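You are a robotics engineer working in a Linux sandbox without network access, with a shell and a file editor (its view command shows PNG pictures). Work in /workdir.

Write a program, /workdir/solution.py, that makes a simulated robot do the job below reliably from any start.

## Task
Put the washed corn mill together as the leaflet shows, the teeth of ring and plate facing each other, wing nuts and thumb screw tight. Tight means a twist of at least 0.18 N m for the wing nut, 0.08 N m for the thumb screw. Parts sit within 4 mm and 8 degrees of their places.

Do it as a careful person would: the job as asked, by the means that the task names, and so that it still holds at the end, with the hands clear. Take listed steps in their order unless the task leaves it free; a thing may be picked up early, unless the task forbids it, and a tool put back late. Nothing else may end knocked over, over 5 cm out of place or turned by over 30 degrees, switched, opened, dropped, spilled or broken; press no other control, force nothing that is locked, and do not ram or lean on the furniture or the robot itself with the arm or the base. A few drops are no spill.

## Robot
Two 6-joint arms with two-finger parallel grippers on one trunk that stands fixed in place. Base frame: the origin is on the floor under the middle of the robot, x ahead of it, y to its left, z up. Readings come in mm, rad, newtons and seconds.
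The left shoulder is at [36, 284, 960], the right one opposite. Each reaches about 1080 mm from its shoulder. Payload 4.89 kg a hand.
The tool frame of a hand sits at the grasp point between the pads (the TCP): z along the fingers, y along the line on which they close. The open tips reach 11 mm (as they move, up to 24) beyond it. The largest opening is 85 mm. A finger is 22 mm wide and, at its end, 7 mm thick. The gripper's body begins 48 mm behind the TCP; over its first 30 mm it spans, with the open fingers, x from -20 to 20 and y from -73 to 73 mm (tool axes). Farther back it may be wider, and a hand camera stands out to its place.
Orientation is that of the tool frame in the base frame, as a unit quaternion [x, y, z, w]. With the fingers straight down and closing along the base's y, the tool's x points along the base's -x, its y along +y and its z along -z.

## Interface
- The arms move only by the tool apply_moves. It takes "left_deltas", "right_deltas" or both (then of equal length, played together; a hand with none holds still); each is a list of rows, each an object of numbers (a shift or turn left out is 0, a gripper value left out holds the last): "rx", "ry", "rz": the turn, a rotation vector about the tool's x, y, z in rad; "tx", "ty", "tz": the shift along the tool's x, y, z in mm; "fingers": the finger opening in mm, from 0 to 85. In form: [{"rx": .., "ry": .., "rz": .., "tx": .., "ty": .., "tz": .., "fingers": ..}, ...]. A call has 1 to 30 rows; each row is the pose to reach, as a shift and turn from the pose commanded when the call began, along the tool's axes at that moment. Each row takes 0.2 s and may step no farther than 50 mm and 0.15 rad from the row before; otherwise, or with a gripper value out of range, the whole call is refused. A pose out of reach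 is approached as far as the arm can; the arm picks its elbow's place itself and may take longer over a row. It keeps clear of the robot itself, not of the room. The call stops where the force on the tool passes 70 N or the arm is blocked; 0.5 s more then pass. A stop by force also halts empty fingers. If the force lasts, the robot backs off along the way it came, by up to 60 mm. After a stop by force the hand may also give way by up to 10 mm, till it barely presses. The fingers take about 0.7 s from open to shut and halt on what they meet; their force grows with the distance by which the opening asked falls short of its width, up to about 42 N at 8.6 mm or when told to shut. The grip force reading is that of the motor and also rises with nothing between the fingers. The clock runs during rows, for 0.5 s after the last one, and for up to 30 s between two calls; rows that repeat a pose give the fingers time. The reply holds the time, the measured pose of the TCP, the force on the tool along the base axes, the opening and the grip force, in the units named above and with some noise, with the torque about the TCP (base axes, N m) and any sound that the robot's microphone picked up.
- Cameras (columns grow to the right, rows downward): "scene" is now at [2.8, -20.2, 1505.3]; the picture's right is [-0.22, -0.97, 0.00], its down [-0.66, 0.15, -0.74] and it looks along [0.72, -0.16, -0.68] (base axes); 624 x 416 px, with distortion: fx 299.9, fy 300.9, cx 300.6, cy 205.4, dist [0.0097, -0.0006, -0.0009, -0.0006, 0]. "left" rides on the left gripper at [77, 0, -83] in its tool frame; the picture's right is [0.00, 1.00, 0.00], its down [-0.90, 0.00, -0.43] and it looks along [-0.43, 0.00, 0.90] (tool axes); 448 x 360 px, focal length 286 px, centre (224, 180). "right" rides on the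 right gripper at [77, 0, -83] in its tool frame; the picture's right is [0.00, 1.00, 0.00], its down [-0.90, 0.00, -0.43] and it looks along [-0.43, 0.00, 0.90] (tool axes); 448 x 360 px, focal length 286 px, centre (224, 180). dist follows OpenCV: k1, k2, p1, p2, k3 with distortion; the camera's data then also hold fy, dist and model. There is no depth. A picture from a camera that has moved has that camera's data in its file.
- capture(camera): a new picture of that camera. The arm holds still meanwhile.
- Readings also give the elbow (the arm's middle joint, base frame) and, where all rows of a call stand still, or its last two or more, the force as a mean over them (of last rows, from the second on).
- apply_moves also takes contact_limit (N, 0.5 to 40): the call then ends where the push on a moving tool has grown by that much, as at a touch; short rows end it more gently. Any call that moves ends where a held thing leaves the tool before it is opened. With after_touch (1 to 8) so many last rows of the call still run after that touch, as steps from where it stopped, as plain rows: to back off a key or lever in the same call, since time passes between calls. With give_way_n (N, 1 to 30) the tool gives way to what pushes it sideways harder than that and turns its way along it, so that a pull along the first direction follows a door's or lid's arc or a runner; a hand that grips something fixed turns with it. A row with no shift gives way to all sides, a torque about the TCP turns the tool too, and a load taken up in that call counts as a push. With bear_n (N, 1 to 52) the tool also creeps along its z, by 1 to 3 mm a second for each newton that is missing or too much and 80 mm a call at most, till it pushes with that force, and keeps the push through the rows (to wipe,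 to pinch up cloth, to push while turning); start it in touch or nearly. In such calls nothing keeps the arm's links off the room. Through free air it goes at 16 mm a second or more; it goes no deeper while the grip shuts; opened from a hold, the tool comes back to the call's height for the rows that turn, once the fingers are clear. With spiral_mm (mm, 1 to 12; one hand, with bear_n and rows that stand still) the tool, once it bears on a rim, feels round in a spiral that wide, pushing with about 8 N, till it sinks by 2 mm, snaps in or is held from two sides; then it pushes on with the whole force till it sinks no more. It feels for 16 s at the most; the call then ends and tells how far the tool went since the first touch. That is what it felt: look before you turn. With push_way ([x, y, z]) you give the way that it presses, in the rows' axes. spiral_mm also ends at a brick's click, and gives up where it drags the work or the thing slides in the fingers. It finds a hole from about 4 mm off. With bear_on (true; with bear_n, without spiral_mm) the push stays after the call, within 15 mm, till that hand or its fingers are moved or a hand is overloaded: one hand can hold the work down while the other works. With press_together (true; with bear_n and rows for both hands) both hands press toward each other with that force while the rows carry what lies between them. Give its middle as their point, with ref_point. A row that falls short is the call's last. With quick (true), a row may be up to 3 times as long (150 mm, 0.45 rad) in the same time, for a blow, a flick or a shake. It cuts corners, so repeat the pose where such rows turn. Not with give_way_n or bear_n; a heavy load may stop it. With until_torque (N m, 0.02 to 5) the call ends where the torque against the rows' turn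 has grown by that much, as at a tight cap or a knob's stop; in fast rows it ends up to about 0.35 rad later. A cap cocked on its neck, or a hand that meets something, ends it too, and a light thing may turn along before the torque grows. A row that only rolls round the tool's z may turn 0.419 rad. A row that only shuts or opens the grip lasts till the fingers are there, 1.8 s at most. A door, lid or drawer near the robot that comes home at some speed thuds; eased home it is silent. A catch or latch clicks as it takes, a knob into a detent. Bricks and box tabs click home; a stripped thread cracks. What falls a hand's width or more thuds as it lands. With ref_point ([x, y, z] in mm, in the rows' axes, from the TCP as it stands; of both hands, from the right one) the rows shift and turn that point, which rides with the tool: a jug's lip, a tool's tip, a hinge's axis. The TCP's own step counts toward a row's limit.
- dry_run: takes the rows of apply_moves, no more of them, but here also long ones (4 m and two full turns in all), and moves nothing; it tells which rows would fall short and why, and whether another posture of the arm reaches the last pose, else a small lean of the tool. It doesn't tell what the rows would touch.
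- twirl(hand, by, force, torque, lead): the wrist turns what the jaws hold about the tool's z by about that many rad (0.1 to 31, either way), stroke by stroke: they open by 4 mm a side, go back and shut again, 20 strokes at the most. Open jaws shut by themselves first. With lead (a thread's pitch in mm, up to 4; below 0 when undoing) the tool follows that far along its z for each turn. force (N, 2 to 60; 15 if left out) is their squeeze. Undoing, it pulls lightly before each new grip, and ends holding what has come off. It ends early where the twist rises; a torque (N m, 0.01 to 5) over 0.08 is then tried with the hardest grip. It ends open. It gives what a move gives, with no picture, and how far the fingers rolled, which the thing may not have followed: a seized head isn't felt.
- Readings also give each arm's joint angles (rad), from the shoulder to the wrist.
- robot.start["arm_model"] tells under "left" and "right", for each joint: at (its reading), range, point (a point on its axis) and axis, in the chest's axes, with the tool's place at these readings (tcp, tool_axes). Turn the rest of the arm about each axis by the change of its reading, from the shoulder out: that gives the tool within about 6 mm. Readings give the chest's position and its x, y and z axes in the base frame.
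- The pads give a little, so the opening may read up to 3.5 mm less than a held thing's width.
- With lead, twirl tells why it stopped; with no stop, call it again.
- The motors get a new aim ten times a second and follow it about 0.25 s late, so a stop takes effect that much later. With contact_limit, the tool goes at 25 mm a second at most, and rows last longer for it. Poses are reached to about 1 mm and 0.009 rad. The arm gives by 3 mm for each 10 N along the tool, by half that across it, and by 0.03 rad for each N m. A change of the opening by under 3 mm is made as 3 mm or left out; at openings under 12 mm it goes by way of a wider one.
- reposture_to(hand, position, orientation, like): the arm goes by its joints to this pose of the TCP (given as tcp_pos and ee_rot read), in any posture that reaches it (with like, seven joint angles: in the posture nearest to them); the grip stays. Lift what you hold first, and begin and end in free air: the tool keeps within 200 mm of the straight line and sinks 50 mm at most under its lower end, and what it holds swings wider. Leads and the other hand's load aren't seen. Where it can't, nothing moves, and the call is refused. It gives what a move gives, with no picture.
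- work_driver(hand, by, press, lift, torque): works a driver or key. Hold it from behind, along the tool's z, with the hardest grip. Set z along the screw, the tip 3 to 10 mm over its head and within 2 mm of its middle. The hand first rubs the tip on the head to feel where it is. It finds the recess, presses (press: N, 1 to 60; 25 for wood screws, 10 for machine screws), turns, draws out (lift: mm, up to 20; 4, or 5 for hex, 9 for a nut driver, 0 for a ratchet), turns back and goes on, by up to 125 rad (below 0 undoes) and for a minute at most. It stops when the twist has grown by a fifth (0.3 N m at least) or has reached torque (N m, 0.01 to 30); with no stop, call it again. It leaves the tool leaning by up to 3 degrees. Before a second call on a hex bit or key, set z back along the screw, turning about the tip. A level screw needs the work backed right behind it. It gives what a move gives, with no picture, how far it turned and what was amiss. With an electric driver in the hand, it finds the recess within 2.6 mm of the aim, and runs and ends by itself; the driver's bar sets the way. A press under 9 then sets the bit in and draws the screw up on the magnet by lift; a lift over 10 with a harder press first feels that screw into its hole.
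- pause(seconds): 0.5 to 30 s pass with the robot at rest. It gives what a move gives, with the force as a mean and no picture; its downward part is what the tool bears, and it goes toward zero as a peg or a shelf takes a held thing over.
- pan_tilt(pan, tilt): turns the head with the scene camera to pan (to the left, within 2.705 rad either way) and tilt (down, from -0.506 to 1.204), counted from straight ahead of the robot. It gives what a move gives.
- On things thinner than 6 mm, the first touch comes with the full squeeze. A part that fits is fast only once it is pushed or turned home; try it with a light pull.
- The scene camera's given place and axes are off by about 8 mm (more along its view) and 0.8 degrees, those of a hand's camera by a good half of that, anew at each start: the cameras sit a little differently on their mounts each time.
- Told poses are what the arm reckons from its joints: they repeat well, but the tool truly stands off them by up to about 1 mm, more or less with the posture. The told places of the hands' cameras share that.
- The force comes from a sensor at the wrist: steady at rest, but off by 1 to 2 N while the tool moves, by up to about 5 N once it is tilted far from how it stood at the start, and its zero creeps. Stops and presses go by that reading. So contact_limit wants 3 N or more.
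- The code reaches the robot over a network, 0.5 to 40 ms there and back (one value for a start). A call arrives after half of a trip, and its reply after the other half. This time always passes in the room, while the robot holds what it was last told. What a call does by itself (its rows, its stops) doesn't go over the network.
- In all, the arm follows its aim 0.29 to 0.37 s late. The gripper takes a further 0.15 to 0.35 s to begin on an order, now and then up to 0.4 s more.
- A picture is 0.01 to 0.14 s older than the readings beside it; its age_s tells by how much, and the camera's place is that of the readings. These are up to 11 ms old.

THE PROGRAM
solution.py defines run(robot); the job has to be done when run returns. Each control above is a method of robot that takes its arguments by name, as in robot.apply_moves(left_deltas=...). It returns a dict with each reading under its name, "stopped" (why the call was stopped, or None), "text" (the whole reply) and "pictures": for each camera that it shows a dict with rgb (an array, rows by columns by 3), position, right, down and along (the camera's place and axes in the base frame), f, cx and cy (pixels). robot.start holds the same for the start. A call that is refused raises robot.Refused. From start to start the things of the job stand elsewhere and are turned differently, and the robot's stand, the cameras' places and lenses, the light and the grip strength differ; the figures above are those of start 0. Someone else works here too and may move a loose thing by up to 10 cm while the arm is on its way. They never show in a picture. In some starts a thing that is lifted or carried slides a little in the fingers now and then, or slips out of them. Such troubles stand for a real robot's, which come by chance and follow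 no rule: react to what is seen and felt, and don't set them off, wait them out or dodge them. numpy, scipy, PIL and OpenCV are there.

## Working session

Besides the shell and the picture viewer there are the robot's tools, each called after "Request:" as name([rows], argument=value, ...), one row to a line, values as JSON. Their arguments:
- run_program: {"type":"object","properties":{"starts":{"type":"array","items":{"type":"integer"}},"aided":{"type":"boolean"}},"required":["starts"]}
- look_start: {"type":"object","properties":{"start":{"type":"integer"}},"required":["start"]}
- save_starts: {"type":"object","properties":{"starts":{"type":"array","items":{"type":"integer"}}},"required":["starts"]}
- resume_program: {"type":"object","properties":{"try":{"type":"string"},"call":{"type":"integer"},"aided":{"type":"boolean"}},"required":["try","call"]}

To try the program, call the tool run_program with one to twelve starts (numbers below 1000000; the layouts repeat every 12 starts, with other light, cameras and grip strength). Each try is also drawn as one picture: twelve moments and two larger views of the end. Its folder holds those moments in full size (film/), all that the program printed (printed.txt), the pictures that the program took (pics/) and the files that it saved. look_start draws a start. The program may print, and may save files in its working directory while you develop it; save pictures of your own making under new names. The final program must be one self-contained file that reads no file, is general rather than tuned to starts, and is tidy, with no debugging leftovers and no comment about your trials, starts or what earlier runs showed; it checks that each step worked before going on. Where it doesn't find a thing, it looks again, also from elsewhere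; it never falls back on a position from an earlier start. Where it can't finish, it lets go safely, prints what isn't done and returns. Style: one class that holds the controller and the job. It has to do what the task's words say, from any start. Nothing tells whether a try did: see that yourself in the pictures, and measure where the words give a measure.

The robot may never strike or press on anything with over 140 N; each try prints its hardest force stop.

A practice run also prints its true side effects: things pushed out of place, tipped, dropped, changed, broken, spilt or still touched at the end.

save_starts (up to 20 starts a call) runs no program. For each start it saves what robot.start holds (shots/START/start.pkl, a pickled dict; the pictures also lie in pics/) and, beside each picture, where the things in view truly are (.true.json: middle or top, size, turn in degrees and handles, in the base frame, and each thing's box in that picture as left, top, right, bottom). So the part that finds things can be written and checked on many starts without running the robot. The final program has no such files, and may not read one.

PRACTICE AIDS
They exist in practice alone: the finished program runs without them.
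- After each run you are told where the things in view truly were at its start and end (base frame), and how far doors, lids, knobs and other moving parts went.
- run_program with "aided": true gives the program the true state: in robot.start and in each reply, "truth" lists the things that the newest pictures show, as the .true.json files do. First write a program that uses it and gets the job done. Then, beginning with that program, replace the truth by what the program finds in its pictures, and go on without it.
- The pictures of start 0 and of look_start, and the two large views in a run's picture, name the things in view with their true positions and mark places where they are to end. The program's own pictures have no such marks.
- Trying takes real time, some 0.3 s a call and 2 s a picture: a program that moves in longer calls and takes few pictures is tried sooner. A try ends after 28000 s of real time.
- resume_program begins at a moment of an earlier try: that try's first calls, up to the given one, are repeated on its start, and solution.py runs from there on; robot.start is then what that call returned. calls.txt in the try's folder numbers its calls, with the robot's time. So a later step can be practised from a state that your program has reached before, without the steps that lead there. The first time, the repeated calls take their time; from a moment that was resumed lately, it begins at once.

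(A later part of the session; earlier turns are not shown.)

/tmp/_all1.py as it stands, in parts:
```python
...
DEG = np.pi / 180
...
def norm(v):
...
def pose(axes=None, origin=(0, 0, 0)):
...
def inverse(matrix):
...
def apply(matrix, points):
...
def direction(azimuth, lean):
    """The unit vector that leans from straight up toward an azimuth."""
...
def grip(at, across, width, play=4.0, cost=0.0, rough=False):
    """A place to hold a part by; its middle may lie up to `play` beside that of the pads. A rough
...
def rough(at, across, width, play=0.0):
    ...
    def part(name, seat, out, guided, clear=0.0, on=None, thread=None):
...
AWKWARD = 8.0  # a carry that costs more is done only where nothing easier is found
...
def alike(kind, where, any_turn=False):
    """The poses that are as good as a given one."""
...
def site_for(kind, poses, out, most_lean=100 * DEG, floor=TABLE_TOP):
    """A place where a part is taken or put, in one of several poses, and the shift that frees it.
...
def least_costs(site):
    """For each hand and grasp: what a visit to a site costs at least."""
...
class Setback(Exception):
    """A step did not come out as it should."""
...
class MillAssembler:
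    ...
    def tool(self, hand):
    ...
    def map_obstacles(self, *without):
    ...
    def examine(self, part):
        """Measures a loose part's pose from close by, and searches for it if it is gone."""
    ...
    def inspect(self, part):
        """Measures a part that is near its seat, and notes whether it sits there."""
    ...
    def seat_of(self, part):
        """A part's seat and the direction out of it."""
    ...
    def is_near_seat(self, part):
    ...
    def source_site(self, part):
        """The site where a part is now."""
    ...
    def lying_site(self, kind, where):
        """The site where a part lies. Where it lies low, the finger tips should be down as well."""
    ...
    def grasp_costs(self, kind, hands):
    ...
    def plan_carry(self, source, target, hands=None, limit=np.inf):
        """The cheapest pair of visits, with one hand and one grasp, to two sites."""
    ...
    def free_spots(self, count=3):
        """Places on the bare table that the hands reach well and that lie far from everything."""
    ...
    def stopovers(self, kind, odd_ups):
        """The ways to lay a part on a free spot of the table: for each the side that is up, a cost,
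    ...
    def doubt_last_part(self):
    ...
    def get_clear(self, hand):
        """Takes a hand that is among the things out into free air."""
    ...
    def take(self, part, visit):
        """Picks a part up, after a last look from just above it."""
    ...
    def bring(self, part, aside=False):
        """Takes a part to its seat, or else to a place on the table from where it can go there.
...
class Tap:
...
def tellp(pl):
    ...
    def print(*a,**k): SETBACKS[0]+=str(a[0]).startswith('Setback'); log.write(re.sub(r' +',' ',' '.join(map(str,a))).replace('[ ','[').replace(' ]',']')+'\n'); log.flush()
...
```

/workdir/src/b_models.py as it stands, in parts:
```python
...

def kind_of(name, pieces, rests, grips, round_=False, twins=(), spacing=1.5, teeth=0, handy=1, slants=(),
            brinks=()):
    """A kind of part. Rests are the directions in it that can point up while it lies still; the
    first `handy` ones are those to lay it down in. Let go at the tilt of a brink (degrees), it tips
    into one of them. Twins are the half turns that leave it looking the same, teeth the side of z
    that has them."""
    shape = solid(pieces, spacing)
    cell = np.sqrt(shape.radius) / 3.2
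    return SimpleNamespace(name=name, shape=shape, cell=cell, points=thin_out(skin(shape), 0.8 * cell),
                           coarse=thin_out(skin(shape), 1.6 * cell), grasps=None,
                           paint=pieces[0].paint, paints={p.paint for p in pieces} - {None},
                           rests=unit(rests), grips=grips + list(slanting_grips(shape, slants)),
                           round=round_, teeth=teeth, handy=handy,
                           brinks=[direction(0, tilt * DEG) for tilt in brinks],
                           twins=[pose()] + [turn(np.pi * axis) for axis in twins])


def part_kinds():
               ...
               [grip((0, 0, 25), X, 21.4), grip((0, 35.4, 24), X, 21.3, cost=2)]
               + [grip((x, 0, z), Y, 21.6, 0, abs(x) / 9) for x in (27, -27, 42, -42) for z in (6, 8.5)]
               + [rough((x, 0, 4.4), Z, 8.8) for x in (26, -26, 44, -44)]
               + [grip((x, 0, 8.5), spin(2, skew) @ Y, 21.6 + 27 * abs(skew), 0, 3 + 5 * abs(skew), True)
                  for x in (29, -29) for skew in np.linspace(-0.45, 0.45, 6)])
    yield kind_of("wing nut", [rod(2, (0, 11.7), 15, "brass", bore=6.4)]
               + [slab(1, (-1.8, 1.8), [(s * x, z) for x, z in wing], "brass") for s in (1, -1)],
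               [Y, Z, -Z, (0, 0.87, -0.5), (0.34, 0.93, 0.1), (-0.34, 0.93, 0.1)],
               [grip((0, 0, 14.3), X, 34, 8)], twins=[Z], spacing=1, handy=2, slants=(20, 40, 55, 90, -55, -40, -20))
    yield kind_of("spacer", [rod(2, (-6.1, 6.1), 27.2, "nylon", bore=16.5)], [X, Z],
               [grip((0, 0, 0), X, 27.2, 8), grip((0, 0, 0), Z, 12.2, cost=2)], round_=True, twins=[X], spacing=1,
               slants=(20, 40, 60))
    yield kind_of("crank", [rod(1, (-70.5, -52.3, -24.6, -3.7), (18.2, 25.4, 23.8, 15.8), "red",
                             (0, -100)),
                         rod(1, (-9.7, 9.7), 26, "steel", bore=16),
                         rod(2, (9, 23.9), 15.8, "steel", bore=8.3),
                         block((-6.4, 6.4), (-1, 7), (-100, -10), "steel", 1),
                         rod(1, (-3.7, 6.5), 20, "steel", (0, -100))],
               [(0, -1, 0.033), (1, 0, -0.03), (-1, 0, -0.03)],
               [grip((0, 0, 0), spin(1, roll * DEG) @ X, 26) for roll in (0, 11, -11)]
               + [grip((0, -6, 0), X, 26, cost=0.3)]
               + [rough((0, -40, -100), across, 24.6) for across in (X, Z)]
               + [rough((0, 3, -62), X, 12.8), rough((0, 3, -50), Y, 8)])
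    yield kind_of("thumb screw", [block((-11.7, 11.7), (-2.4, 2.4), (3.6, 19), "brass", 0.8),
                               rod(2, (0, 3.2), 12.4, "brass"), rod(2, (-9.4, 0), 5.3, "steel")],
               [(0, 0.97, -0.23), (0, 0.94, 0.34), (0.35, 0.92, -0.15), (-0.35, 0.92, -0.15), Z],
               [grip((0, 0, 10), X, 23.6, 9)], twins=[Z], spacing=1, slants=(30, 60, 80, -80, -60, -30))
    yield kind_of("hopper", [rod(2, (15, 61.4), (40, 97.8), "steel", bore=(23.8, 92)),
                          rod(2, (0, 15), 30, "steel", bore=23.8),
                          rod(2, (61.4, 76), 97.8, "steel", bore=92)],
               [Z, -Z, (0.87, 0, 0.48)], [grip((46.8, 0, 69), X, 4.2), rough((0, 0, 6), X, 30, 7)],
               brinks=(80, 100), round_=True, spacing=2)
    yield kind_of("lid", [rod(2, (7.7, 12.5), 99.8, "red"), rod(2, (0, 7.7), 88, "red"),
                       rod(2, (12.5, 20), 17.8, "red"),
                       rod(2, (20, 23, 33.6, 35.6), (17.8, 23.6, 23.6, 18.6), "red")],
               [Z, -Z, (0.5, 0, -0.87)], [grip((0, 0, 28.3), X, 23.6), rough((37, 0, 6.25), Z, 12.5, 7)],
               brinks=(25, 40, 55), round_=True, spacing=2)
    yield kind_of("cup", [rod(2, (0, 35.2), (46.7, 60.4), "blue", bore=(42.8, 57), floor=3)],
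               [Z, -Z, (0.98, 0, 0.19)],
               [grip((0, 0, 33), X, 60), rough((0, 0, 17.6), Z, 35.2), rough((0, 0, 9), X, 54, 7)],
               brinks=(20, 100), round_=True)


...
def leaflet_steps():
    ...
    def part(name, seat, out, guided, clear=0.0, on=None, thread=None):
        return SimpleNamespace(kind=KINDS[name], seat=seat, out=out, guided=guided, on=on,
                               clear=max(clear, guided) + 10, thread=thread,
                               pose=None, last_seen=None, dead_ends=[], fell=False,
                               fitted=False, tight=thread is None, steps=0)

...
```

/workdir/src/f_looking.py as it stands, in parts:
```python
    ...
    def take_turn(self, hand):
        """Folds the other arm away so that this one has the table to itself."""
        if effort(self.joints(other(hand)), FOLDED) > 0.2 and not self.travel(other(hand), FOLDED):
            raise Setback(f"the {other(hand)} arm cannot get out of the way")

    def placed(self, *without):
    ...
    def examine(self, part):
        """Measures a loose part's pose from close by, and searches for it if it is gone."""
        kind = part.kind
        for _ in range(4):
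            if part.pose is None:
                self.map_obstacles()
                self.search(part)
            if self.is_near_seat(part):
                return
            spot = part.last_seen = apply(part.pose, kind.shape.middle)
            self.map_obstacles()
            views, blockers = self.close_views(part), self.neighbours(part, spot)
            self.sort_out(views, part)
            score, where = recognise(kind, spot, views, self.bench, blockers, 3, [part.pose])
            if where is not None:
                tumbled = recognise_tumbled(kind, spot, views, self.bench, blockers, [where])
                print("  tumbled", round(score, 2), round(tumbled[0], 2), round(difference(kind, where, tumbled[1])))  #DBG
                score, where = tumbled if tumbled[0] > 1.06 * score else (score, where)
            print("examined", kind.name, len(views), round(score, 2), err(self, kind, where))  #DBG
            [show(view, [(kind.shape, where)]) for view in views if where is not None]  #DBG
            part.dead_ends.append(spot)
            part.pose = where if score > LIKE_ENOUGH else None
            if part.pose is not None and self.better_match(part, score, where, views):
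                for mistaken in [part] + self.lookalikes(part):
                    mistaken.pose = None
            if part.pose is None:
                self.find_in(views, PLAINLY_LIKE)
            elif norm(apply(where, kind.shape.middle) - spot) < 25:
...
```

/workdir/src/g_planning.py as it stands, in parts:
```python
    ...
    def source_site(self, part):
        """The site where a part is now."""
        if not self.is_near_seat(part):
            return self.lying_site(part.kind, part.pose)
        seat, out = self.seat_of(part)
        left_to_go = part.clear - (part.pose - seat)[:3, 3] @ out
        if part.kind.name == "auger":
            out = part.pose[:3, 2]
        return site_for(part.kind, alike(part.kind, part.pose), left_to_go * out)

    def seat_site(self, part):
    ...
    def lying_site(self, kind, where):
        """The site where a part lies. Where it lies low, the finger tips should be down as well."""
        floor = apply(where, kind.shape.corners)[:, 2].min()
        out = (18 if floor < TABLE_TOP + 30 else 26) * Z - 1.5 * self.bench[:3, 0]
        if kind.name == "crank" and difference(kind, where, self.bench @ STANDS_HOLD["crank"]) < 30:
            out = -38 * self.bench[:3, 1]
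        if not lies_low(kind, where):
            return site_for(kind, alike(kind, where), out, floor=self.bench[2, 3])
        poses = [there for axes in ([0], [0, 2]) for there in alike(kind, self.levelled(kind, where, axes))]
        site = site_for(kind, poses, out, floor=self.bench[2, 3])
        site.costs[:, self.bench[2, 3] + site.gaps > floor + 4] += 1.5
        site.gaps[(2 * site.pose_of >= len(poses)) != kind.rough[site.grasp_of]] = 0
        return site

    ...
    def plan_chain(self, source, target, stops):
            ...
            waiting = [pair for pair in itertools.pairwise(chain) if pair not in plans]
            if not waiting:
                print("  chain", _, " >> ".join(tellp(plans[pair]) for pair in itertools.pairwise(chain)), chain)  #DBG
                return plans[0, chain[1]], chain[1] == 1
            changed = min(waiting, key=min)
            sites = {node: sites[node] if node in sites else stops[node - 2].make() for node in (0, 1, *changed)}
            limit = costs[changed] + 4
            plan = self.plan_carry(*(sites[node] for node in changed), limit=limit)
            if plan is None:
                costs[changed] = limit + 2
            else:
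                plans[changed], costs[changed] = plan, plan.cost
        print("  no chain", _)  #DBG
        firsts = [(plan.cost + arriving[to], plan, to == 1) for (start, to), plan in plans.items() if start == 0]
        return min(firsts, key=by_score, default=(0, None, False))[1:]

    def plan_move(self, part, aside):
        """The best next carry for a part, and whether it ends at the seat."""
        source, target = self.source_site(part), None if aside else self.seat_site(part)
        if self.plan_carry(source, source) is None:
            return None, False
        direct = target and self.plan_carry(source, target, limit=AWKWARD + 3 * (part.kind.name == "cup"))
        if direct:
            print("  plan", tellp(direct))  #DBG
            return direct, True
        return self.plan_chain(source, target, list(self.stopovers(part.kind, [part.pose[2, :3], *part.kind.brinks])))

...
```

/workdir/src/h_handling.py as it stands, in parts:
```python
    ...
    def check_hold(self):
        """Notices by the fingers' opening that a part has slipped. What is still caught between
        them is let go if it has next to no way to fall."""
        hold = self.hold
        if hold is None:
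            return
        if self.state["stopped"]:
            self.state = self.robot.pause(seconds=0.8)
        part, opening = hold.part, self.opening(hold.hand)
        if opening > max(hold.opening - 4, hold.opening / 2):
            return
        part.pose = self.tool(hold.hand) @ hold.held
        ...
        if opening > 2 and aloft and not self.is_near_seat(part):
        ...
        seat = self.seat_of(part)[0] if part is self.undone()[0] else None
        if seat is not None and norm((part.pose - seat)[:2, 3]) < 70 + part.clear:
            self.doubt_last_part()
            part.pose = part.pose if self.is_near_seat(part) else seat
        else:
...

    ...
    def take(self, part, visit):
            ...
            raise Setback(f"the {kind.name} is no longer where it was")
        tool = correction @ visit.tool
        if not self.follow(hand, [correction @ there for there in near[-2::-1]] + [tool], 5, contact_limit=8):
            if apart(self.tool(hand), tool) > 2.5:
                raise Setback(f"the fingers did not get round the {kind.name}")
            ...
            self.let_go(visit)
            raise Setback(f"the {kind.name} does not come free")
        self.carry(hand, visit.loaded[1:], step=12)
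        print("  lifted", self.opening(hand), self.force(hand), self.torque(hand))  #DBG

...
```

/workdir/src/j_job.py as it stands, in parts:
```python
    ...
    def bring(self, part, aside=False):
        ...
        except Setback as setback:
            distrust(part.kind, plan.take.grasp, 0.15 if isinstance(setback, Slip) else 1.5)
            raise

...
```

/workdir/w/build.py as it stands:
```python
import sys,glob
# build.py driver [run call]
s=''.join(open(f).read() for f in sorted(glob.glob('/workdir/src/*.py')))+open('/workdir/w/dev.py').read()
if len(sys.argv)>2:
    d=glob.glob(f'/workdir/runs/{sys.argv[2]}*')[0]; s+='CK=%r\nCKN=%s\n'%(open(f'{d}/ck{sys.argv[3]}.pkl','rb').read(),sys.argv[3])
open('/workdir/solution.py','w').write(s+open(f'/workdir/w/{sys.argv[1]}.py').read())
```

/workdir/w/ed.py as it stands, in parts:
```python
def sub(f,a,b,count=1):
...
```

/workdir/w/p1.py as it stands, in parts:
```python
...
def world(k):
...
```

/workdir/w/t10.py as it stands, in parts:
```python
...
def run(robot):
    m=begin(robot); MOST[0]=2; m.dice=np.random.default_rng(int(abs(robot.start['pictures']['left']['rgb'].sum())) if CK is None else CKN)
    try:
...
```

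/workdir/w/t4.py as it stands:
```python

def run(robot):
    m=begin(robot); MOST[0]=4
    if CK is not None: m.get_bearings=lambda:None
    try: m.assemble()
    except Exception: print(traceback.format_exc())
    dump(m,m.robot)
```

```bash
cd /workdir; export OMP_NUM_THREADS=1; cat > /tmp/d1.py <<'E'
exec(open('/workdir/w/p1.py').read().split("if __name__")[0])
m=world(6)
for p in m.parts[:5]: p.pose=m.seat_of(p)[0]; p.fitted=True
p=m.parts[8]; m.map_obstacles(p)
print([apply(inverse(m.bench),s).round() for s in m.free_spots()], apply(inverse(m.bench),p.pose[:3,3]))
src=m.source_site(p); print(src.out)
for i,s in enumerate(m.stopovers(p.kind,[p.pose[2,:3]])):
    lb=(s.least+least_costs(src)+m.grasp_costs(p.kind,m.hands)).min()
    if i<40: print(i,s.up.round(2),round(s.cost,1),round(float(lb),1),tellp(m.plan_carry(src,s.make())) if not s.tips else '')
E
timeout 550 python /tmp/d1.py 2>&1 | cut -c1-200
```

```text
[array([-100.,  210.,    0.]), array([ 10., 260.,   0.]), array([-140., -140.,    0.])] [  44.36 -299.65  134.58]
[  0.08 -38.     0.  ]
0 [ 0.   -1.    0.03] 0.0 inf NONE
1 [ 0.   -1.    0.03] 0.0 inf NONE
2 [ 0.   -1.    0.03] 0.0 3.7 NONE
3 [ 0.   -1.    0.03] 0.0 4.4 NONE
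4 [ 0.   -1.    0.03] 0.0 4.7 NONE
5 [ 0.   -1.    0.03] 0.0 4.3 NONE
6 [ 0.   -1.    0.03] 0.0 inf NONE
7 [ 0.   -1.    0.03] 0.0 inf NONE
8 [ 0.   -1.    0.03] 0.0 inf NONE
9 [ 0.   -1.    0.03] 0.0 inf NONE
10 [ 0.   -1.    0.03] 0.0 inf NONE
11 [ 1.    0.   -0.03] 7.0 inf NONE
12 [ 1.    0.   -0.03] 7.0 inf NONE
13 [ 1.    0.   -0.03] 7.0 inf NONE
14 [ 1.    0.   -0.03] 7.0 inf NONE
15 [ 1.    0.   -0.03] 7.0 inf NONE
16 [ 1.    0.   -0.03] 7.0 inf NONE
17 [-1.    0.   -0.03] 7.0 inf NONE
18 [-1.    0.   -0.03] 7.0 12.4 NONE
19 [-1.    0.   -0.03] 7.0 inf NONE
20 [-1.    0.   -0.03] 7.0 11.2 NONE
21 [-1.    0.   -0.03] 7.0 14.7 NONE
22 [-1.    0.   -0.03] 7.0 inf NONE
23 [0.   0.02 1.  ] 27.6 1.1 
24 [0.   0.02 1.  ] 27.6 1.0 
25 [0.   0.02 1.  ] 27.6 1.0 
26 [0.   0.02 1.  ] 27.6 1.0 
27 [0.   0.02 1.  ] 27.6 0.9 
28 [0.   0.02 1.  ] 27.6 1.0 
29 [0.   0.02 1.  ] 27.6 1.1 
30 [0.   0.02 1.  ] 27.6 11.1 
31 [0.   0.02 1.  ] 27.6 2.7 
32 [0.   0.02 1.  ] 27.6 1.3 
33 [0.   0.02 1.  ] 27.6 1.2 
34 [0.   0.02 1.  ] 27.6 1.3 
35 [0.   0.02 1.  ] 35.6 1.1 
36 [0.   0.02 1.  ] 35.6 1.1 
37 [0.   0.02 1.  ] 35.6 1.0 
38 [0.   0.02 1.  ] 35.6 1.0 
39 [0.   0.02 1.  ] 35.6 1.0 
```

```bash
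cd /workdir; export OMP_NUM_THREADS=1; cat > /tmp/d1.py <<'E'
exec(open('/workdir/w/p1.py').read().split("if __name__")[0])
m=world(6)
for p in m.parts[:5]: p.pose=m.seat_of(p)[0]; p.fitted=True
for q in m.parts[5:]: print(q.kind.name, apply(inverse(m.bench),apply(q.pose,q.kind.shape.middle)).round())
p=m.parts[8]; m.map_obstacles(p); kind=p.kind
src=m.source_site(p)
base=kind.costs.copy()
dirs={}
for g,gr in enumerate(kind.grasps): dirs.setdefault((kind.grips.index(gr.grip) if False else [id(x) for x in kind.grips].index(id(gr.grip)),tuple((gr.tool[:3,2]*3).round().astype(int))),[]).append(g)
for k,gs in sorted(dirs.items()):
    if k[0] in(1,2): continue
    kind.costs[:]=np.inf; kind.costs[gs]=base[gs]
    pl=m.plan_carry(src,src)
    if pl: print(k[0],pl.take.grasp.tool[:3,2].round(2),tellp(pl))
E
timeout 550 python /tmp/d1.py 2>&1 | cut -c1-200
```

```text
wing nut [ 101. -324.    8.]
wing nut [ -35. -396.    8.]
spacer [ -18. -312.   14.]
crank [  44. -329.   89.]
thumb screw [-108. -222.    6.]
hopper [-128. -363.   38.]
lid [  45. -181.   18.]
cup [-100.   44.   18.]
0 [ 0.   -0.57 -0.82] r 2.9 w26 ox-0 d11.0 | lean33 az89 s1 c3.8 | lean33 az89 s1 c3.8
0 [ 0.   -0.17 -0.98] r 1.0 w26 ox-0 d11.0 | lean8 az89 s1 c5.9 | lean8 az89 s1 c5.9
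0 [ 0.   -0.09 -1.  ] r 1.0 w26 ox-2 d11.0 | lean3 az89 s1 c5.9 | lean3 az89 s1 c5.9
3 [ 0.   -0.57 -0.82] r 2.6 w26 ox4 d11.0 | lean33 az89 s1 c5.7 | lean33 az89 s1 c5.7
3 [ 0.   -0.17 -0.98] r 1.3 w26 ox0 d11.0 | lean8 az89 s1 c5.9 | lean8 az89 s1 c5.9
```

```bash
cd /workdir; export OMP_NUM_THREADS=1; python w/nuts.py 029,03 "thumb screw" 0.0 2>&1 | cut -c1-170 | tail -40; grep -h "firm" runs/031_start84/log.txt | head -3; cat w/ed.py
```

```text
029_62 None z6 -0.04 -0.25 td None | 24.0 0.2] 24.0
029_62 w23 ox-9 d4.5 lean56 c2.0 z6 0.01 -0.21 td None | 24.0 2.7] 24.0
029_64 w23 ox-9 d4.5 lean61 c2.3 z6 -0.02 -0.2 td None | 24.0 1.4] 24.0
030_72 None z6 0.17 -0.16 td None | 24.1 1.] 24.1
030_72 None z6 -0.0 -0.24 td None | 24.1 1.2] None
030_72 None z6 0.03 -0.25 td None | 24.1 2.4] 24.1
030_72 w23 ox-9 d4.5 lean56 c2.1 z7 0.2 -0.19 td None | 24.1 3.2] 24.1
030_73 None z8 -0.14 -0.32 td None | 24.0 0.4] 24.0
030_73 w23 ox-9 d4.5 lean52 c1.5 z6 0.04 -0.22 td None | 24.0 1.1] 24.0
030_73 w23 ox-0 d4.5 lean28 c0.8 z14 0.06 1.0 td None | 24.0 1.1] 24.0
030_81 w23 ox-9 d4.5 lean49 c1.6 z6 -0.1 -0.17 td None | 24.4 0.2] 24.4
030_81 None z7 -0.11 -0.25 td None | 24.0 0.6] 24.0
030_81 w23 ox-9 d4.5 lean59 c2.5 z6 0.14 -0.16 td None | None None
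030_81 w23 ox-9 d4.5 lean58 c1.9 z7 0.18 -0.23 td None | 0.0 -0.1] None
030_81 w23 ox-9 d4.5 lean57 c2.0 z7 0.2 -0.22 td None | 24.0 0.3] 24.0
030_81 None z185 0.02 1.0 td None | 24.4 0.5] 24.4
031_84 w23 ox0 d2.5 lean0 c3.9 z6 0.12 -0.16 td 4.5 | 23.9 6.2] 23.9
031_84 w23 ox-9 d7.0 lean67 c2.3 z8 0.02 -0.38 td 2.2 | 23.9 1.] 23.9
031_85 w23 ox9 d4.5 lean11 c0.6 z6 0.0 -0.29 td 2.1 | 24.0 -0.7] 24.0
031_85 w23 ox-9 d4.5 lean57 c2.0 z6 0.03 -0.21 td 2.9 | 24.0 -0.7] 24.0
031_86 w23 ox-9 d2.5 lean14 c3.0 z6 -0.04 -0.25 td 4.1 | 24.0 3.8] 24.0
031_86 w23 ox-9 d4.5 lean53 c1.6 z6 -0.06 -0.24 td 1.7 | 24.0 1.9] 24.0
031_88 w23 ox-9 d4.5 lean59 c1.9 z6 -0.01 -0.26 td 1.9 | 23.9 -1.2] 23.9
032_89 w23 ox-9 d2.5 lean15 c0.5 z7 -0.09 0.36 td 1.5 | 24.1 0.5] 24.1
032_89 w23 ox-9 d4.5 lean56 c2.1 z6 0.07 -0.19 td 2.7 | 24.1 0.2] 24.1
032_89 w26 ox4 d7.0 lean46 c5.7 z104 -0.0 1.0 td None | 24.8 -1.2] 24.8
032_89 w23 ox9 d2.5 lean35 c0.5 z7 0.13 -0.25 td 3.6 | 24.1 -1.] 24.1
032_89 w23 ox0 d2.5 lean1 c3.5 z6 -0.05 -0.19 td 4.1 | 24.1 0.6] 24.1
032_89 w23 ox-9 d4.5 lean54 c2.2 z6 0.01 -0.16 td 2.8 | 24.1 0.9] 24.1
032_91 w23 ox-9 d4.5 lean53 c2.3 z14 0.27 -0.13 td 2.1 | 24.1 2.1] 24.1
032_91 w26 ox4 d7.0 lean45 c5.6 z104 -0.01 1.0 td None | 24.8 0.5] 24.8
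032_91 w31 ox5 d2.5 lean29 c1.4 z6 -0.12 -0.18 td 4.0 | 0.0 7.9] None
032_91 w23 ox0 d2.5 lean23 c0.8 z3 0.21 -0.02 td 2.2 | 24.1 -0.2] 24.1
032_91 w23 ox-9 d4.5 lean59 c2.3 z6 0.16 -0.16 td 2.2 | 24.1 1.1] 24.1
032_92 w23 ox-9 d4.5 lean11 c0.6 z4 -0.23 -0.28 td 2.4 | 24.1 0.2] 24.1
032_92 w23 ox0 d2.5 lean1 c3.4 z6 -0.05 -0.2 td 4.4 | 24.1 0.4] 24.1
032_92 w23 ox-9 d4.5 lean66 c2.6 z6 -0.03 -0.2 td 2.5 | 24.1 2.9] 24.1
032_99 w23 ox-9 d4.5 lean64 c2.7 z6 0.14 -0.17 td 3.0 | 23.9 0.5] 23.9
032_99 w26 ox-4 d7.0 lean40 c4.5 z104 -0.03 1.0 td None | 24.9 -0.1] 24.9
032_99 w31 ox8 d4.5 lean40 c2.6 z6 -0.17 -0.18 td 3.4 | 31.9 0.6] 31.9
 firm 0.04 0.145 [-0.12 0.06 0.12] [1.4 -0.1 2.4] 5.2
 firm 0.08 0.19 [-0.06 0.08 0.16] [1.1 -0.8 3.5] 5.2
 firm 0.12 0.206 [-0.02 0.01 0.18] [4.2 -1.8 3.1] 5.2
def sub(f,a,b,count=1):
    f=f if '/' in f else __import__('glob').glob(f'/workdir/src/{f}*')[0]
    s=open(f).read(); assert a in s,('not found',a[:60]); assert count!=1 or s.count(a)==1,('ambiguous',a[:60])
    open(f,'w').write(s.replace(a,b))
def cut(f,a,b,new=''):
    """replace from the start of a up to the start of b"""
    f=f if '/' in f else __import__('glob').glob(f'/workdir/src/{f}*')[0]
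    s=open(f).read(); i=s.index(a); j=s.index(b,i+1) if b else len(s)
    open(f,'w').write(s[:i]+new+s[j:]); return s[i:j]
```

```bash
cd /workdir; export OMP_NUM_THREADS=1; cat > /tmp/e1.py <<'E'
exec(open('/workdir/w/ed.py').read())
# brinks as directions
sub('b_','''first `handy` ones are those to lay it down in. Let go at the tilt of a brink (degrees), it tips
    into one of them.''','''first `handy` ones are those to lay it down in. Let go with a brink pointing up, it tips into one
    of them.''')
sub('b_','brinks=[direction(0, tilt * DEG) for tilt in brinks],','brinks=brinks,')
sub('b_','brinks=(80, 100)','brinks=tilts(X, 80, 100)')
sub('b_','brinks=(25, 40, 55)','brinks=tilts(X, 25, 40, 55)')
sub('b_','brinks=(20, 100)','brinks=tilts(X, 20, 100)')
sub('b_','''def kind_of(''','''def tilts(toward, *degrees):
    """Directions that lean from z toward another axis."""
    return [np.cos(tilt * DEG) * Z + np.sin(tilt * DEG) * toward for tilt in degrees]


def kind_of(''')
sub('b_','''[rough((0, 3, -62), X, 12.8), rough((0, 3, -50), Y, 8)])''','''[rough((0, 3, -62), X, 12.8), rough((0, 3, -50), Y, 8)], brinks=tilts(-Y, 60, 70, 78))''')
sub('b_','''[grip((0, 0, 14.3), X, 34, 8)], twins''','''[grip((0, 0, 14.3), X, 34, 8), rough((0, 0, 5), Y, 15), rough((0, 0, 17), Y, 3.6, 6)],
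               twins''')
sub('b_','dead_ends=[], fell=False,','dead_ends=[], misses=[], fell=False,')
sub('g_','''        if not self.is_near_seat(part):
            return self.lying_site(part.kind, part.pose)
        seat, out = self.seat_of(part)
        left_to_go = part.clear - (part.pose - seat)[:3, 3] @ out
        if part.kind.name == "auger":
            out = part.pose[:3, 2]
        return site_for(part.kind, alike(part.kind, part.pose), left_to_go * out)
''','''        if self.is_near_seat(part):
            seat, out = self.seat_of(part)
            left_to_go = part.clear - (part.pose - seat)[:3, 3] @ out
            if part.kind.name == "auger":
                out = part.pose[:3, 2]
            site = site_for(part.kind, alike(part.kind, part.pose), left_to_go * out)
        else:
            site = self.lying_site(part.kind, part.pose)
        for miss in part.misses:
            site.costs[:, part.kind.widths[site.grasp_of] == miss.grasp.grip.width] += 1.5
            site.costs[:, site.tools[:, :, 2] @ miss.tool[:3, 2] > np.cos(20 * DEG)] += 2.5
        return site
''')
sub('g_','''"""The site where a part is now."""''','''"""The site where a part is now. Ways of taking it that are like one that missed cost more."""''')
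sub('g_','''        site.gaps[(2 * site.pose_of''','''        if kind.name == "wing nut" and abs(where[2, 0]) > 0.2:
            site.costs[:, ~kind.rough[site.grasp_of] & (-site.tools[:, 2, 2] > np.cos(35 * DEG))] += 4
        site.gaps[(2 * site.pose_of''')
sub('g_','''"""The site where a part lies. Where it lies low, the finger tips should be down as well."""''','''"""The site where a part lies. Where it lies low, the finger tips should be down as well; from
        above they hardly catch the lower wing of a nut that lies askew."""''')
sub('g_','limit=AWKWARD + 3 * (part.kind.name == "cup"))','limit=AWKWARD)')
sub('h_','''        tool = correction @ visit.tool
        if not self.follow''','''        tool = correction @ visit.tool
        part.misses.append(visit)
        if not self.follow''')
sub('h_','''            raise Setback(f"the {kind.name} does not come free")
''','''            raise Setback(f"the {kind.name} does not come free")
        part.misses = []
''')
sub('h_','''        if seat is not None and norm((part.pose - seat)[:2, 3]) < 70 + part.clear:
            self.doubt_last_part()
''','''        if seat is not None and norm((part.pose - seat)[:2, 3]) < 70 + part.clear and (part.pose - seat)[2, 3] > -30:
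            self.doubt_last_part()
            self.doubted.insert(0, part)
''')
sub('j_','''        if plan is None:
            hindrance = None if aside else self.hindrance(part)
''','''        if plan is None or len(part.misses) > 3 and part.steps % 4 == 0:
            hindrance = None if aside or plan else self.hindrance(part)
''')
sub('j_','0.15 if isinstance(setback, Slip) else 1.5','0.15 if isinstance(setback, Slip) or part.misses else 1.5')
sub('j_','''        if not self.is_near_seat(part):
            self.examine(part)
        self.bring(part, aside=True)
''','''        if self.is_near_seat(part):
            self.inspect(part)
        part.fitted = False
        if not self.is_near_seat(part):
            self.examine(part)
        self.bring(part, aside=True)
        self.examine(part)
''')
sub('f_','''        """Folds the other arm away so that this one has the table to itself."""
''','''        """Folds the other arm away so that this one has the table to itself."""
        for each in self.hands:
            self.get_clear(each)
''')
sub('/workdir/w/t10.py','MOST[0]=2','MOST[0]=5')
sub('/workdir/w/t4.py','MOST[0]=4','MOST[0]=12')
E
python /tmp/e1.py; python w/build.py t4; python w/chk.py; (timeout 550 python w/p4.py 6:5,5:7 v 2>&1 | cut -c1-330 | grep -v "^  ") & (timeout 550 python w/p4.py 0:12,2:12,3:12,4:12,9:12 v 2>&1 | cut -c1-230| grep -v "^  "); wait
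```

```text
undefined {'CKN'} unused ['true_world']
0 12 cup l 8.7 w60 ox0 d7.0 | lean68 az120 s-1 c6.0 | lean70 az179 s-1 c1.6 6s
2 12 cup r 8.8 w60 ox0 d7.0 | lean69 az178 s-1 c6.0 | lean69 az179 s-1 c1.6 5s
3 12 cup l 8.8 w60 ox-2 d7.0 | lean75 az133 s-1 c6.0 | lean74 az179 s-1 c3.4 5s
4 12 cup l 7.7 w60 ox0 d7.0 | lean73 az59 s1 c6.0 | lean75 az-135 s-1 c3.4 1s
9 12 cup r 8.7 w60 ox-2 d7.0 | lean76 az-119 s-1 c5.6 | lean75 az179 s-1 c3.4 6s
6 5 wing  aside crank r 5.0 w26 ox2 d7.0 | lean12 az-150 s1 c5.7 | lean73 az-168 s-1 c4.7 >> VIA r 10.3 w20 ox6 d4.5 | lean29 az-117 s1 c2.4 | lean30 az-149 s1 c2.4 up[0. 1. 0.] >> r 6.7 w34 ox-8 d4.5 | lean65 az-59 s1 c4.4 | lean24 az-149 s1 c2.2 19s
5 7 space aside crank r 4.4 w26 ox0 d11.0 | lean13 az-150 s1 c4.4 | lean73 az-168 s-1 c5.8 >> r 5.8 w27 ox8 d4.5 | lean18 az-104 s1 c2.0 | lean9 az89 s1 c2.2 12s
```

Request:
run_program(starts=[100,101,102,103,104])

```text
start 100: the program ran to its end; ended at 1575 s after 708 calls; force stops 0; side effects: none; picture: runs/033_start100/film.png
truly, at the start (base frame, mm): feed auger middle [351.0, 564.0, 764.0], turned -49.0 degrees; grinding ring middle [517.0, 435.0, 777.0], turned -45.0 degrees; grinding plate middle [639.0, 336.0, 759.0], turned -50.0 degrees; brass collar middle [548.0, 527.0, 751.0], turned -11.0 degrees; yoke middle [611.0, 724.0, 758.0], turned 85.0 degrees; nylon spacer middle [865.0, 213.0, 753.0], turned 70.0 degrees; crank middle [943.0, 365.0, 830.0], turned -45.0 degrees; hopper middle [841.0, 491.0, 778.0], turned -54.0 degrees; wooden hopper lid middle [760.0, 364.0, 757.0], turned -89.0 degrees; small enamel cup middle [488.0, 587.0, 757.0], turned -35.0 degrees; wing nut middle [647.0, 419.0, 747.0], turned -52.0 degrees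; wing nut middle [578.0, 359.0, 755.0], turned -96.0 degrees; thumb screw middle [794.0, 122.0, 746.0], turned -51.0 degrees
truly, at the end (base frame, mm): grinding ring middle [676.0, 568.0, 889.0], turned -45.0 degrees; grinding plate middle [667.0, 577.0, 889.0], turned -45.0 degrees; brass collar middle [655.0, 590.0, 889.0], turned -45.0 degrees; yoke middle [628.0, 616.0, 884.0], turned -45.0 degrees; nylon spacer middle [757.0, 487.0, 889.0], turned -45.0 degrees; crank middle [789.0, 454.0, 845.0], turned -46.0 degrees; hopper middle [710.0, 534.0, 954.0], turned -8.0 degrees; wooden hopper lid middle [710.0, 533.0, 1002.0], turned -30.0 degrees; small enamel cup middle [664.0, 581.0, 769.0], turned 100.0 degrees; wing nut middle [601.0, 570.0, 886.0], turned 116.0 degrees; wing nut middle [675.0, 643.0, 886.0], turned 106.0 degrees; thumb screw middle [769.0, 475.0, 919.0], turned 135.0 degrees

start 101: the program ran to its end; ended at 1915 s after 793 calls; force stops 0; side effects: none; picture: runs/033_start101/film.png
truly, at the start (base frame, mm): feed auger middle [676.0, 135.0, 764.0], turned -90.0 degrees; grinding ring middle [673.0, -9.0, 777.0], turned -90.0 degrees; grinding plate middle [995.0, -241.0, 749.0], turned 51.0 degrees; brass collar middle [626.0, 25.0, 751.0], turned -15.0 degrees; yoke middle [893.0, 220.0, 758.0], turned 59.0 degrees; nylon spacer middle [981.0, -335.0, 753.0], turned 22.0 degrees; crank middle [925.0, -359.0, 830.0], turned -90.0 degrees; hopper middle [767.0, -426.0, 778.0], turned -166.0 degrees; wooden hopper lid middle [766.0, -220.0, 757.0], turned 71.0 degrees; small enamel cup middle [795.0, 105.0, 757.0], turned 13.0 degrees; wing nut middle [619.0, -139.0, 747.0], turned -90.0 degrees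; wing nut middle [628.0, -300.0, 747.0], turned 44.0 degrees; thumb screw middle [679.0, -94.0, 757.0], turned 29.0 degrees
truly, at the end (base frame, mm): grinding ring middle [880.0, -27.0, 889.0], turned -90.0 degrees; grinding plate middle [880.0, -12.0, 888.0], turned -90.0 degrees; brass collar middle [880.0, 5.0, 888.0], turned -90.0 degrees; yoke middle [880.0, 41.0, 884.0], turned -90.0 degrees; nylon spacer middle [880.0, -142.0, 889.0], turned -90.0 degrees; crank middle [880.0, -187.0, 845.0], turned -90.0 degrees; hopper middle [879.0, -76.0, 954.0], turned 1.0 degrees; wooden hopper lid middle [879.0, -75.0, 1002.0], turned -32.0 degrees; small enamel cup middle [881.0, -9.0, 769.0], turned -61.0 degrees; wing nut middle [932.0, 28.0, 886.0], turned 98.0 degrees; wing nut middle [828.0, 28.0, 886.0], turned 85.0 degrees; thumb screw middle [880.0, -158.0, 919.0], turned 89.0 degrees

start 102: the program ran to its end; ended at 2711 s after 1088 calls; force stops 0; side effects: cm ring on the floor; pressed on stairs with the arm or base; picture: runs/033_start102/film.png
truly, at the start (base frame, mm): feed auger middle [828.0, 288.0, 756.0], turned 178.0 degrees; grinding ring middle [673.0, -9.0, 777.0], turned -90.0 degrees; grinding plate middle [881.0, 90.0, 749.0], turned -90.0 degrees; brass collar middle [751.0, 90.0, 751.0], turned 23.0 degrees; yoke middle [846.0, 174.0, 758.0], turned 84.0 degrees; nylon spacer middle [863.0, -343.0, 753.0], turned -106.0 degrees; crank middle [925.0, -359.0, 830.0], turned -90.0 degrees; hopper middle [753.0, -394.0, 778.0], turned -2.0 degrees; wooden hopper lid middle [925.0, -211.0, 757.0], turned 25.0 degrees; small enamel cup middle [780.0, 13.0, 757.0], turned -81.0 degrees; wing nut middle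 [981.0, -355.0, 747.0], turned 63.0 degrees; thumb screw middle [772.0, -253.0, 746.0], turned -61.0 degrees
truly, at the end (base frame, mm): feed auger middle [880.0, -81.0, 889.0], turned -90.0 degrees; grinding plate middle [881.0, 90.0, 749.0], turned -90.0 degrees; brass collar middle [751.0, 90.0, 751.0], turned 23.0 degrees; yoke middle [846.0, 174.0, 758.0], turned 84.0 degrees; crank middle [925.0, -359.0, 830.0], turned -90.0 degrees; hopper middle [753.0, -394.0, 778.0], turned -2.0 degrees; wooden hopper lid middle [925.0, -211.0, 757.0], turned 25.0 degrees; small enamel cup middle [780.0, 13.0, 757.0], turned -81.0 degrees; thumb screw middle [772.0, -253.0, 746.0], turned -61.0 degrees

start 103: the program ran to its end; ended at 1771 s after 762 calls; force stops 0; side effects: pressed on stairs with the arm or base; picture: runs/033_start103/film.png
truly, at the start (base frame, mm): feed auger middle [676.0, 135.0, 764.0], turned -90.0 degrees; grinding ring middle [673.0, -9.0, 777.0], turned -90.0 degrees; grinding plate middle [673.0, -123.0, 760.0], turned -100.0 degrees; brass collar middle [782.0, -153.0, 751.0], turned -129.0 degrees; yoke middle [933.0, 167.0, 758.0], turned -149.0 degrees; nylon spacer middle [671.0, -309.0, 761.0], turned -79.0 degrees; crank middle [925.0, -359.0, 830.0], turned -90.0 degrees; hopper middle [785.0, -491.0, 778.0], turned 164.0 degrees; wooden hopper lid middle [925.0, -213.0, 757.0], turned 147.0 degrees; small enamel cup middle [771.0, 128.0, 757.0], turned 158.0 degrees; wing nut middle [794.0, 29.0, 747.0], turned 90.0 degrees; wing nut middle [670.0, -415.0, 747.0], turned 152.0 degrees; thumb screw middle [677.0, -261.0, 754.0], turned -161.0 degrees; new brass impeller middle [700.0, 430.0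, 752.0], turned -90.0 degrees
truly, at the end (base frame, mm): grinding ring middle [880.0, -27.0, 889.0], turned -90.0 degrees; grinding plate middle [880.0, -13.0, 888.0], turned -91.0 degrees; brass collar middle [880.0, 5.0, 888.0], turned -90.0 degrees; yoke middle [881.0, 41.0, 884.0], turned -90.0 degrees; nylon spacer middle [880.0, -142.0, 889.0], turned 90.0 degrees; crank middle [880.0, -187.0, 845.0], turned -89.0 degrees; hopper middle [879.0, -75.0, 954.0], turned -32.0 degrees; wooden hopper lid middle [879.0, -75.0, 1002.0], turned -180.0 degrees; small enamel cup middle [881.0, -10.0, 769.0], turned 82.0 degrees; wing nut middle [828.0, 28.0, 886.0], turned 88.0 degrees; wing nut middle [932.0, 28.0, 886.0], turned 72.0 degrees; thumb screw middle [880.0, -158.0, 919.0], turned 90.0 degrees

start 104: the program ran to its end; ended at 2026 s after 857 calls; force stops 0; side effects: none; picture: runs/033_start104/film.png
truly, at the start (base frame, mm): feed auger middle [676.0, 135.0, 764.0], turned -90.0 degrees; grinding ring middle [673.0, -9.0, 777.0], turned -90.0 degrees; grinding plate middle [766.0, -55.0, 749.0], turned -7.0 degrees; brass collar middle [724.0, 23.0, 751.0], turned 89.0 degrees; yoke middle [1028.0, 43.0, 758.0], turned 71.0 degrees; nylon spacer middle [680.0, -313.0, 761.0], turned -66.0 degrees; crank middle [925.0, -359.0, 830.0], turned -90.0 degrees; hopper middle [716.0, -456.0, 778.0], turned -3.0 degrees; wooden hopper lid middle [845.0, -211.0, 757.0], turned 92.0 degrees; small enamel cup middle [760.0, 142.0, 757.0], turned 3.0 degrees; wing nut middle [750.0, -374.0, 747.0], turned 8.0 degrees; wing nut middle [674.0, -231.0, 755.0], turned -86.0 degrees; thumb screw middle [735.0, -243.0, 746.0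], turned -166.0 degrees
truly, at the end (base frame, mm): grinding ring middle [880.0, -27.0, 889.0], turned -90.0 degrees; grinding plate middle [880.0, -14.0, 888.0], turned -90.0 degrees; brass collar middle [880.0, 4.0, 888.0], turned -90.0 degrees; yoke middle [881.0, 41.0, 884.0], turned -90.0 degrees; crank middle [880.0, -187.0, 845.0], turned -90.0 degrees; hopper middle [879.0, -76.0, 954.0], turned -35.0 degrees; wooden hopper lid middle [880.0, -76.0, 1002.0], turned 88.0 degrees; small enamel cup middle [881.0, -10.0, 769.0], turned -73.0 degrees; wing nut middle [932.0, 28.0, 886.0], turned 26.0 degrees; wing nut middle [828.0, 28.0, 886.0], turned 24.0 degrees; thumb screw middle [880.0, -158.0, 919.0], turned 93.0 degrees
```

```bash
cd /workdir; cat w/sum.sh; w/sum.sh 033 | cut -c1-220 | head -70; for s in 100 101 102 103 104; do echo $s; cat runs/033_start$s/printed.txt | head -5; grep -n "leant\|stairs" runs/033_start$s/log.txt | cut -c1-400 | head; done
```

```text
#!/bin/bash
for d in /workdir/runs/$1*; do echo "== ${d##*/} $(grep checkpoint $d/log.txt | tail -1 | cut -c14-)"; awk '/^#####/{p=$2} /checkpoint/{c=$3} /^Setback|^Giving|^Not done|put together|Error|rather|no route|passed its|thud|hidden/{print "  " p "@" c ": " substr($0,1,90)}' $d/log.txt | sed 's/Setback: the //' | head -${2:-10}; done
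== 033_start100  699 clock 1541.8 cpu 141 pic 118 MB 266
  wing@201: wing nut slipped out of the fingers.
  cup@672:  in hand hidden
  cup@672:  in hand hidden
  cup@699: The mill is put together.
== 033_start101  783 clock 1878.2 cpu 191 pic 124 MB 279
  auger@45: auger slipped out of the fingers.
  wing@332: wing nut has turned in the fingers.
  cup@757:  in hand hidden
  cup@783: The mill is put together.
== 033_start102  1079 clock 2698.2 cpu 512 pic 21 MB 255
  ring@75: [91] apply_moves heard: thud|stopped in row 4 (left hand): the held thing left the tool; t
  ring@75: [93] apply_moves heard: thud, thud
  ring@75: ring slipped out of the fingers.
  ring@103: ring is nowhere to be seen.
  ring@309: ring is nowhere to be seen.
  ring@507: Setback: there is no way to take hold of the ring.
  ring@544: ring is nowhere to be seen.
  ring@646: ring is nowhere to be seen.
  ring@747:  rather plate than ring 0.43
  ring@747: ring cannot be made out.
== 033_start103  753 clock 1741.2 cpu 150 pic 115 MB 282
  crank@483:  no route [-0.35 0.65 1.32 2. 0.94 2.85] [-0.02 1.01 0.57 1.58 1.72 1.55] [False, True]
  crank@483: arm did not get through.
  crank@522:  no route [-0.34 0.61 1.29 1.67 0.96 2.79] [0.02 0.78 1.04 2.07 1.8 2.25] [False, True]
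  cup@727:  in hand hidden
  cup@753: The mill is put together.
== 033_start104  846 clock 1989.2 cpu 229 pic 136 MB 285
  yoke@195: Setback: there is no way to take hold of the yoke.
  yoke@200: yoke slipped out of the fingers.
  wing@261: fingers did not get round the wing nut.
  wing@272: hand was held up.
  wing@281: wing nut has turned in the fingers.
  cup@820:  in hand hidden
  cup@846: The mill is put together.
100
101
102
208:[955] apply_moves the right wrist leant on something, up to 49 N|stopped in row 4 (right hand): the arm was blocked (hand on something outside); the commanded pose is now the measured one
209:[956] apply_moves the right wrist leant on something, up to 56 N|stopped in row 4 (right hand): the arm was blocked (hand on something outside); the commanded pose is now the measured one
210:[957] apply_moves the right forearm leant on something, up to 59 N|stopped in row 4 (right hand): the arm was blocked (hand on something outside); the commanded pose is now the measured one
211:[958] apply_moves the right wrist leant on something, up to 67 N|stopped in row 4 (right hand): the arm was blocked; the commanded pose is now the measured one
212:[959] apply_moves the right wrist leant on something, up to 40 N|stopped in row 3 (right hand): the arm was blocked (hand on something outside); the commanded pose is now the measured one
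216:[960] apply_moves the right wrist leant on something, up to 51 N|stopped in row 3 (right hand): the arm was blocked (hand on something outside); the commanded pose is now the measured one
217:[961] apply_moves the right forearm leant on something, up to 68 N|stopped in row 2 (right hand): the arm was blocked (forearm on something outside); the commanded pose is now the measured one
218:[962] apply_moves the right wrist leant on something, up to 46 N|stopped in row 3 (right hand): the arm was blocked (hand on something outside); the commanded pose is now the measured one
219:[963] apply_moves the right wrist leant on something, up to 45 N|stopped in row 3 (right hand): the arm was blocked (hand on something outside); the commanded pose is now the measured one
220:[964] apply_moves the right wrist leant on something, up to 60 N|stopped in row 3 (right hand): the arm was blocked; the commanded pose is now the measured one
103
258:[517] apply_moves the right wrist leant on something, up to 72 N|stopped in row 4 (right hand): the arm was blocked (hand on something outside); the commanded pose is now the measured one
259:[518] apply_moves the right wrist leant on something, up to 97 N|stopped in row 3 (right hand): the arm was blocked (hand on something outside); the commanded pose is now the measured one
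260:[519] apply_moves the right wrist leant on something, up to 79 N|stopped in row 3 (right hand): the arm was blocked (hand on something outside); the commanded pose is now the measured one
261:[520] apply_moves the right wrist leant on something, up to 97 N|stopped in row 3 (right hand): the arm was blocked (hand on something outside); the commanded pose is now the measured one
262:[521] apply_moves the right wrist leant on something, up to 79 N|stopped in row 3 (right hand): the arm was blocked (hand on something outside); the commanded pose is now the measured one
263:[522] apply_moves the right wrist leant on something, up to 60 N
267:[523] apply_moves the right wrist leant on something, up to 81 N|stopped in row 2 (right hand): the arm was blocked (hand on something outside); the commanded pose is now the measured one
268:[524] apply_moves the right wrist leant on something, up to 80 N|stopped in row 3 (right hand): the arm was blocked (hand on something outside); the commanded pose is now the measured one
269:[525] apply_moves the right wrist leant on something, up to 69 N
270:[526] apply_moves the right wrist leant on something, up to 80 N|stopped in row 2 (right hand): the arm was blocked (hand on something outside); the commanded pose is now the measured one
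104
```

```bash
cd /workdir; sed -n 245,275p runs/033_start103/log.txt | cut -c1-250; echo; sed -n 200,222p runs/033_start102/log.txt | cut -c1-200
```

```text
examined lid 2 0.42 at [45.3 -182.2 17.6] up [0. -0.01 1.]
 chain 1 r 2.0 w23 ox0 d11.0 | lean34 az-166 s1 c6.0 | lean34 az-165 s1 c6.0 [0, 2]
 pre-grasp 0.61 0.53 [-0.23 -0.33 -0.3] [0.38 -0.1 0.01] at [45. -182.7 18.] up [0. -0. 1.]
 at grasp [0.26 -0.41 0.29 0. -0. -0.] [-0.8 0.6 1.8]
 closed 23.6 23.5 32.2 [-0.7 0.9 2.3]
 lifted 23.5 [-0.9 0.2 0.9] [-0.06 0.01 -0.03]
 in hand 0.49 0.49 [-0.09 0.46 0.03] [-0.39 -0.27 0.09] at [-111.7 309.7 35.8] up [0. 0.01 1.]
 laid [0.47 -0.21 -0.25] [-0.5 0.5 5.4]
 tumbled 0.46 0.46 0
examined lid 2 0.46 at [-109.9 310.8 17.5] up [-0.01 0.01 1.]
 tumbled 0.26 0.26 0
examined crank 2 0.26 at [45.7 -328.6 89.4] up [0. 0.02 1.]
 plan r 1.6 w26 ox2 d11.0 | lean8 az90 s1 c5.1 | lean9 az89 s1 c5.4
[517] apply_moves the right wrist leant on something, up to 72 N|stopped in row 4 (right hand): the arm was blocked (hand on something outside); the commanded pose is now the measured one
[518] apply_moves the right wrist leant on something, up to 97 N|stopped in row 3 (right hand): the arm was blocked (hand on something outside); the commanded pose is now the measured one
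[519] apply_moves the right wrist leant on something, up to 79 N|stopped in row 3 (right hand): the arm was blocked (hand on something outside); the commanded pose is now the measured one
[520] apply_moves the right wrist leant on something, up to 97 N|stopped in row 3 (right hand): the arm was blocked (hand on something outside); the commanded pose is now the measured one
[521] apply_moves the right wrist leant on something, up to 79 N|stopped in row 3 (right hand): the arm was blocked (hand on something outside); the commanded pose is now the measured one
[522] apply_moves the right wrist leant on something, up to 60 N
 no route [-0.35 0.65 1.32 2. 0.94 2.85] [-0.02 1.01 0.57 1.58 1.72 1.55] [False, True]
Setback: the arm did not get through.
== checkpoint 522 clock 1187.1 cpu 108 pic 81 MB 282
[523] apply_moves the right wrist leant on something, up to 81 N|stopped in row 2 (right hand): the arm was blocked (hand on something outside); the commanded pose is now the measured one
[524] apply_moves the right wrist leant on something, up to 80 N|stopped in row 3 (right hand): the arm was blocked (hand on something outside); the commanded pose is now the measured one
[525] apply_moves the right wrist leant on something, up to 69 N
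[526] apply_moves the right wrist leant on something, up to 80 N|stopped in row 2 (right hand): the arm was blocked (hand on something outside); the commanded pose is now the measured one
[527] apply_moves the right wrist leant on something, up to 64 N|stopped in row 3 (right hand): the arm was blocked (hand on something outside); the commanded pose is now the measured one
[528] apply_moves the right wrist leant on something, up to 65 N|stopped in row 3 (right hand): the arm was blocked (hand on something outside); the commanded pose is now the measured one
[529] apply_moves the right wrist leant on something, up to 67 N|stopped in row 3 (right hand): the arm was blocked (hand on something outside); the commanded pose is now the measured one
[530] apply_moves the right wrist leant on something, up to 70 N|stopped in row 3 (right hand): the arm was blocked (hand on something outside); the commanded pose is now the measured one
[531] apply_moves the right wrist leant on something, up to 64 N|stopped in row 3 (right hand): the arm was blocked (hand on something outside); the commanded pose is now the measured one

found ring [0. 0.17 0.08 0.08 0.07 0.07 0.07 0.06 0.] 
found ring [0. 0.17] at [-22. -73.6 30.3] up [-0.53 -0.53 0.67]
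examined ring 2 0.0 
found ring [0. 0.07 0.04 0.02 0. 0. 0. 0.] 
found ring [0. 0.04 0.03 0. 0. 0. 0. 0. 0.] 
found ring [0. 0.1 0.08 0.07 0.04 0. 0. 0. 0.] 
found ring [0. 0.1 0.08 0.07 0.04 0. 0. 0. 0.] 
found ring [0. 0.1 0.08 0.03 0.02 0. 0. 0. 0.] 
[955] apply_moves the right wrist leant on something, up to 49 N|stopped in row 4 (right hand): the arm was blocked (hand on something outside); the commanded pose is now the measured one
[956] apply_moves the right wrist leant on something, up to 56 N|stopped in row 4 (right hand): the arm was blocked (hand on something outside); the commanded pose is now the measured one
[957] apply_moves the right forearm leant on something, up to 59 N|stopped in row 4 (right hand): the arm was blocked (hand on something outside); the commanded pose is now the measured one
[958] apply_moves the right wrist leant on something, up to 67 N|stopped in row 4 (right hand): the arm was blocked; the commanded pose is now the measured one
[959] apply_moves the right wrist leant on something, up to 40 N|stopped in row 3 (right hand): the arm was blocked (hand on something outside); the commanded pose is now the measured one
 no route [-0.21 0.7 0.95 1.25 1.69 -0.34] [-0.7 -0.5 2.1 1.6 1.57 0.] [False, True]
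Setback: the right arm cannot get out of the way.
== checkpoint 959 clock 2504.3 cpu 473 pic 21 MB 255
[960] apply_moves the right wrist leant on something, up to 51 N|stopped in row 3 (right hand): the arm was blocked (hand on something outside); the commanded pose is now the measured one
[961] apply_moves the right forearm leant on something, up to 68 N|stopped in row 2 (right hand): the arm was blocked (forearm on something outside); the commanded pose is now the measured one
[962] apply_moves the right wrist leant on something, up to 46 N|stopped in row 3 (right hand): the arm was blocked (hand on something outside); the commanded pose is now the measured one
[963] apply_moves the right wrist leant on something, up to 45 N|stopped in row 3 (right hand): the arm was blocked (hand on something outside); the commanded pose is now the measured one
[964] apply_moves the right wrist leant on something, up to 60 N|stopped in row 3 (right hand): the arm was blocked; the commanded pose is now the measured one
[965] apply_moves the right forearm leant on something, up to 50 N|stopped in row 3 (right hand): the arm was blocked (forearm on something outside); the commanded pose is now the measured one
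[966] apply_moves the right wrist leant on something, up to 32 N|stopped in row 3 (right hand): the arm was blocked; the commanded pose is now the measured one
```

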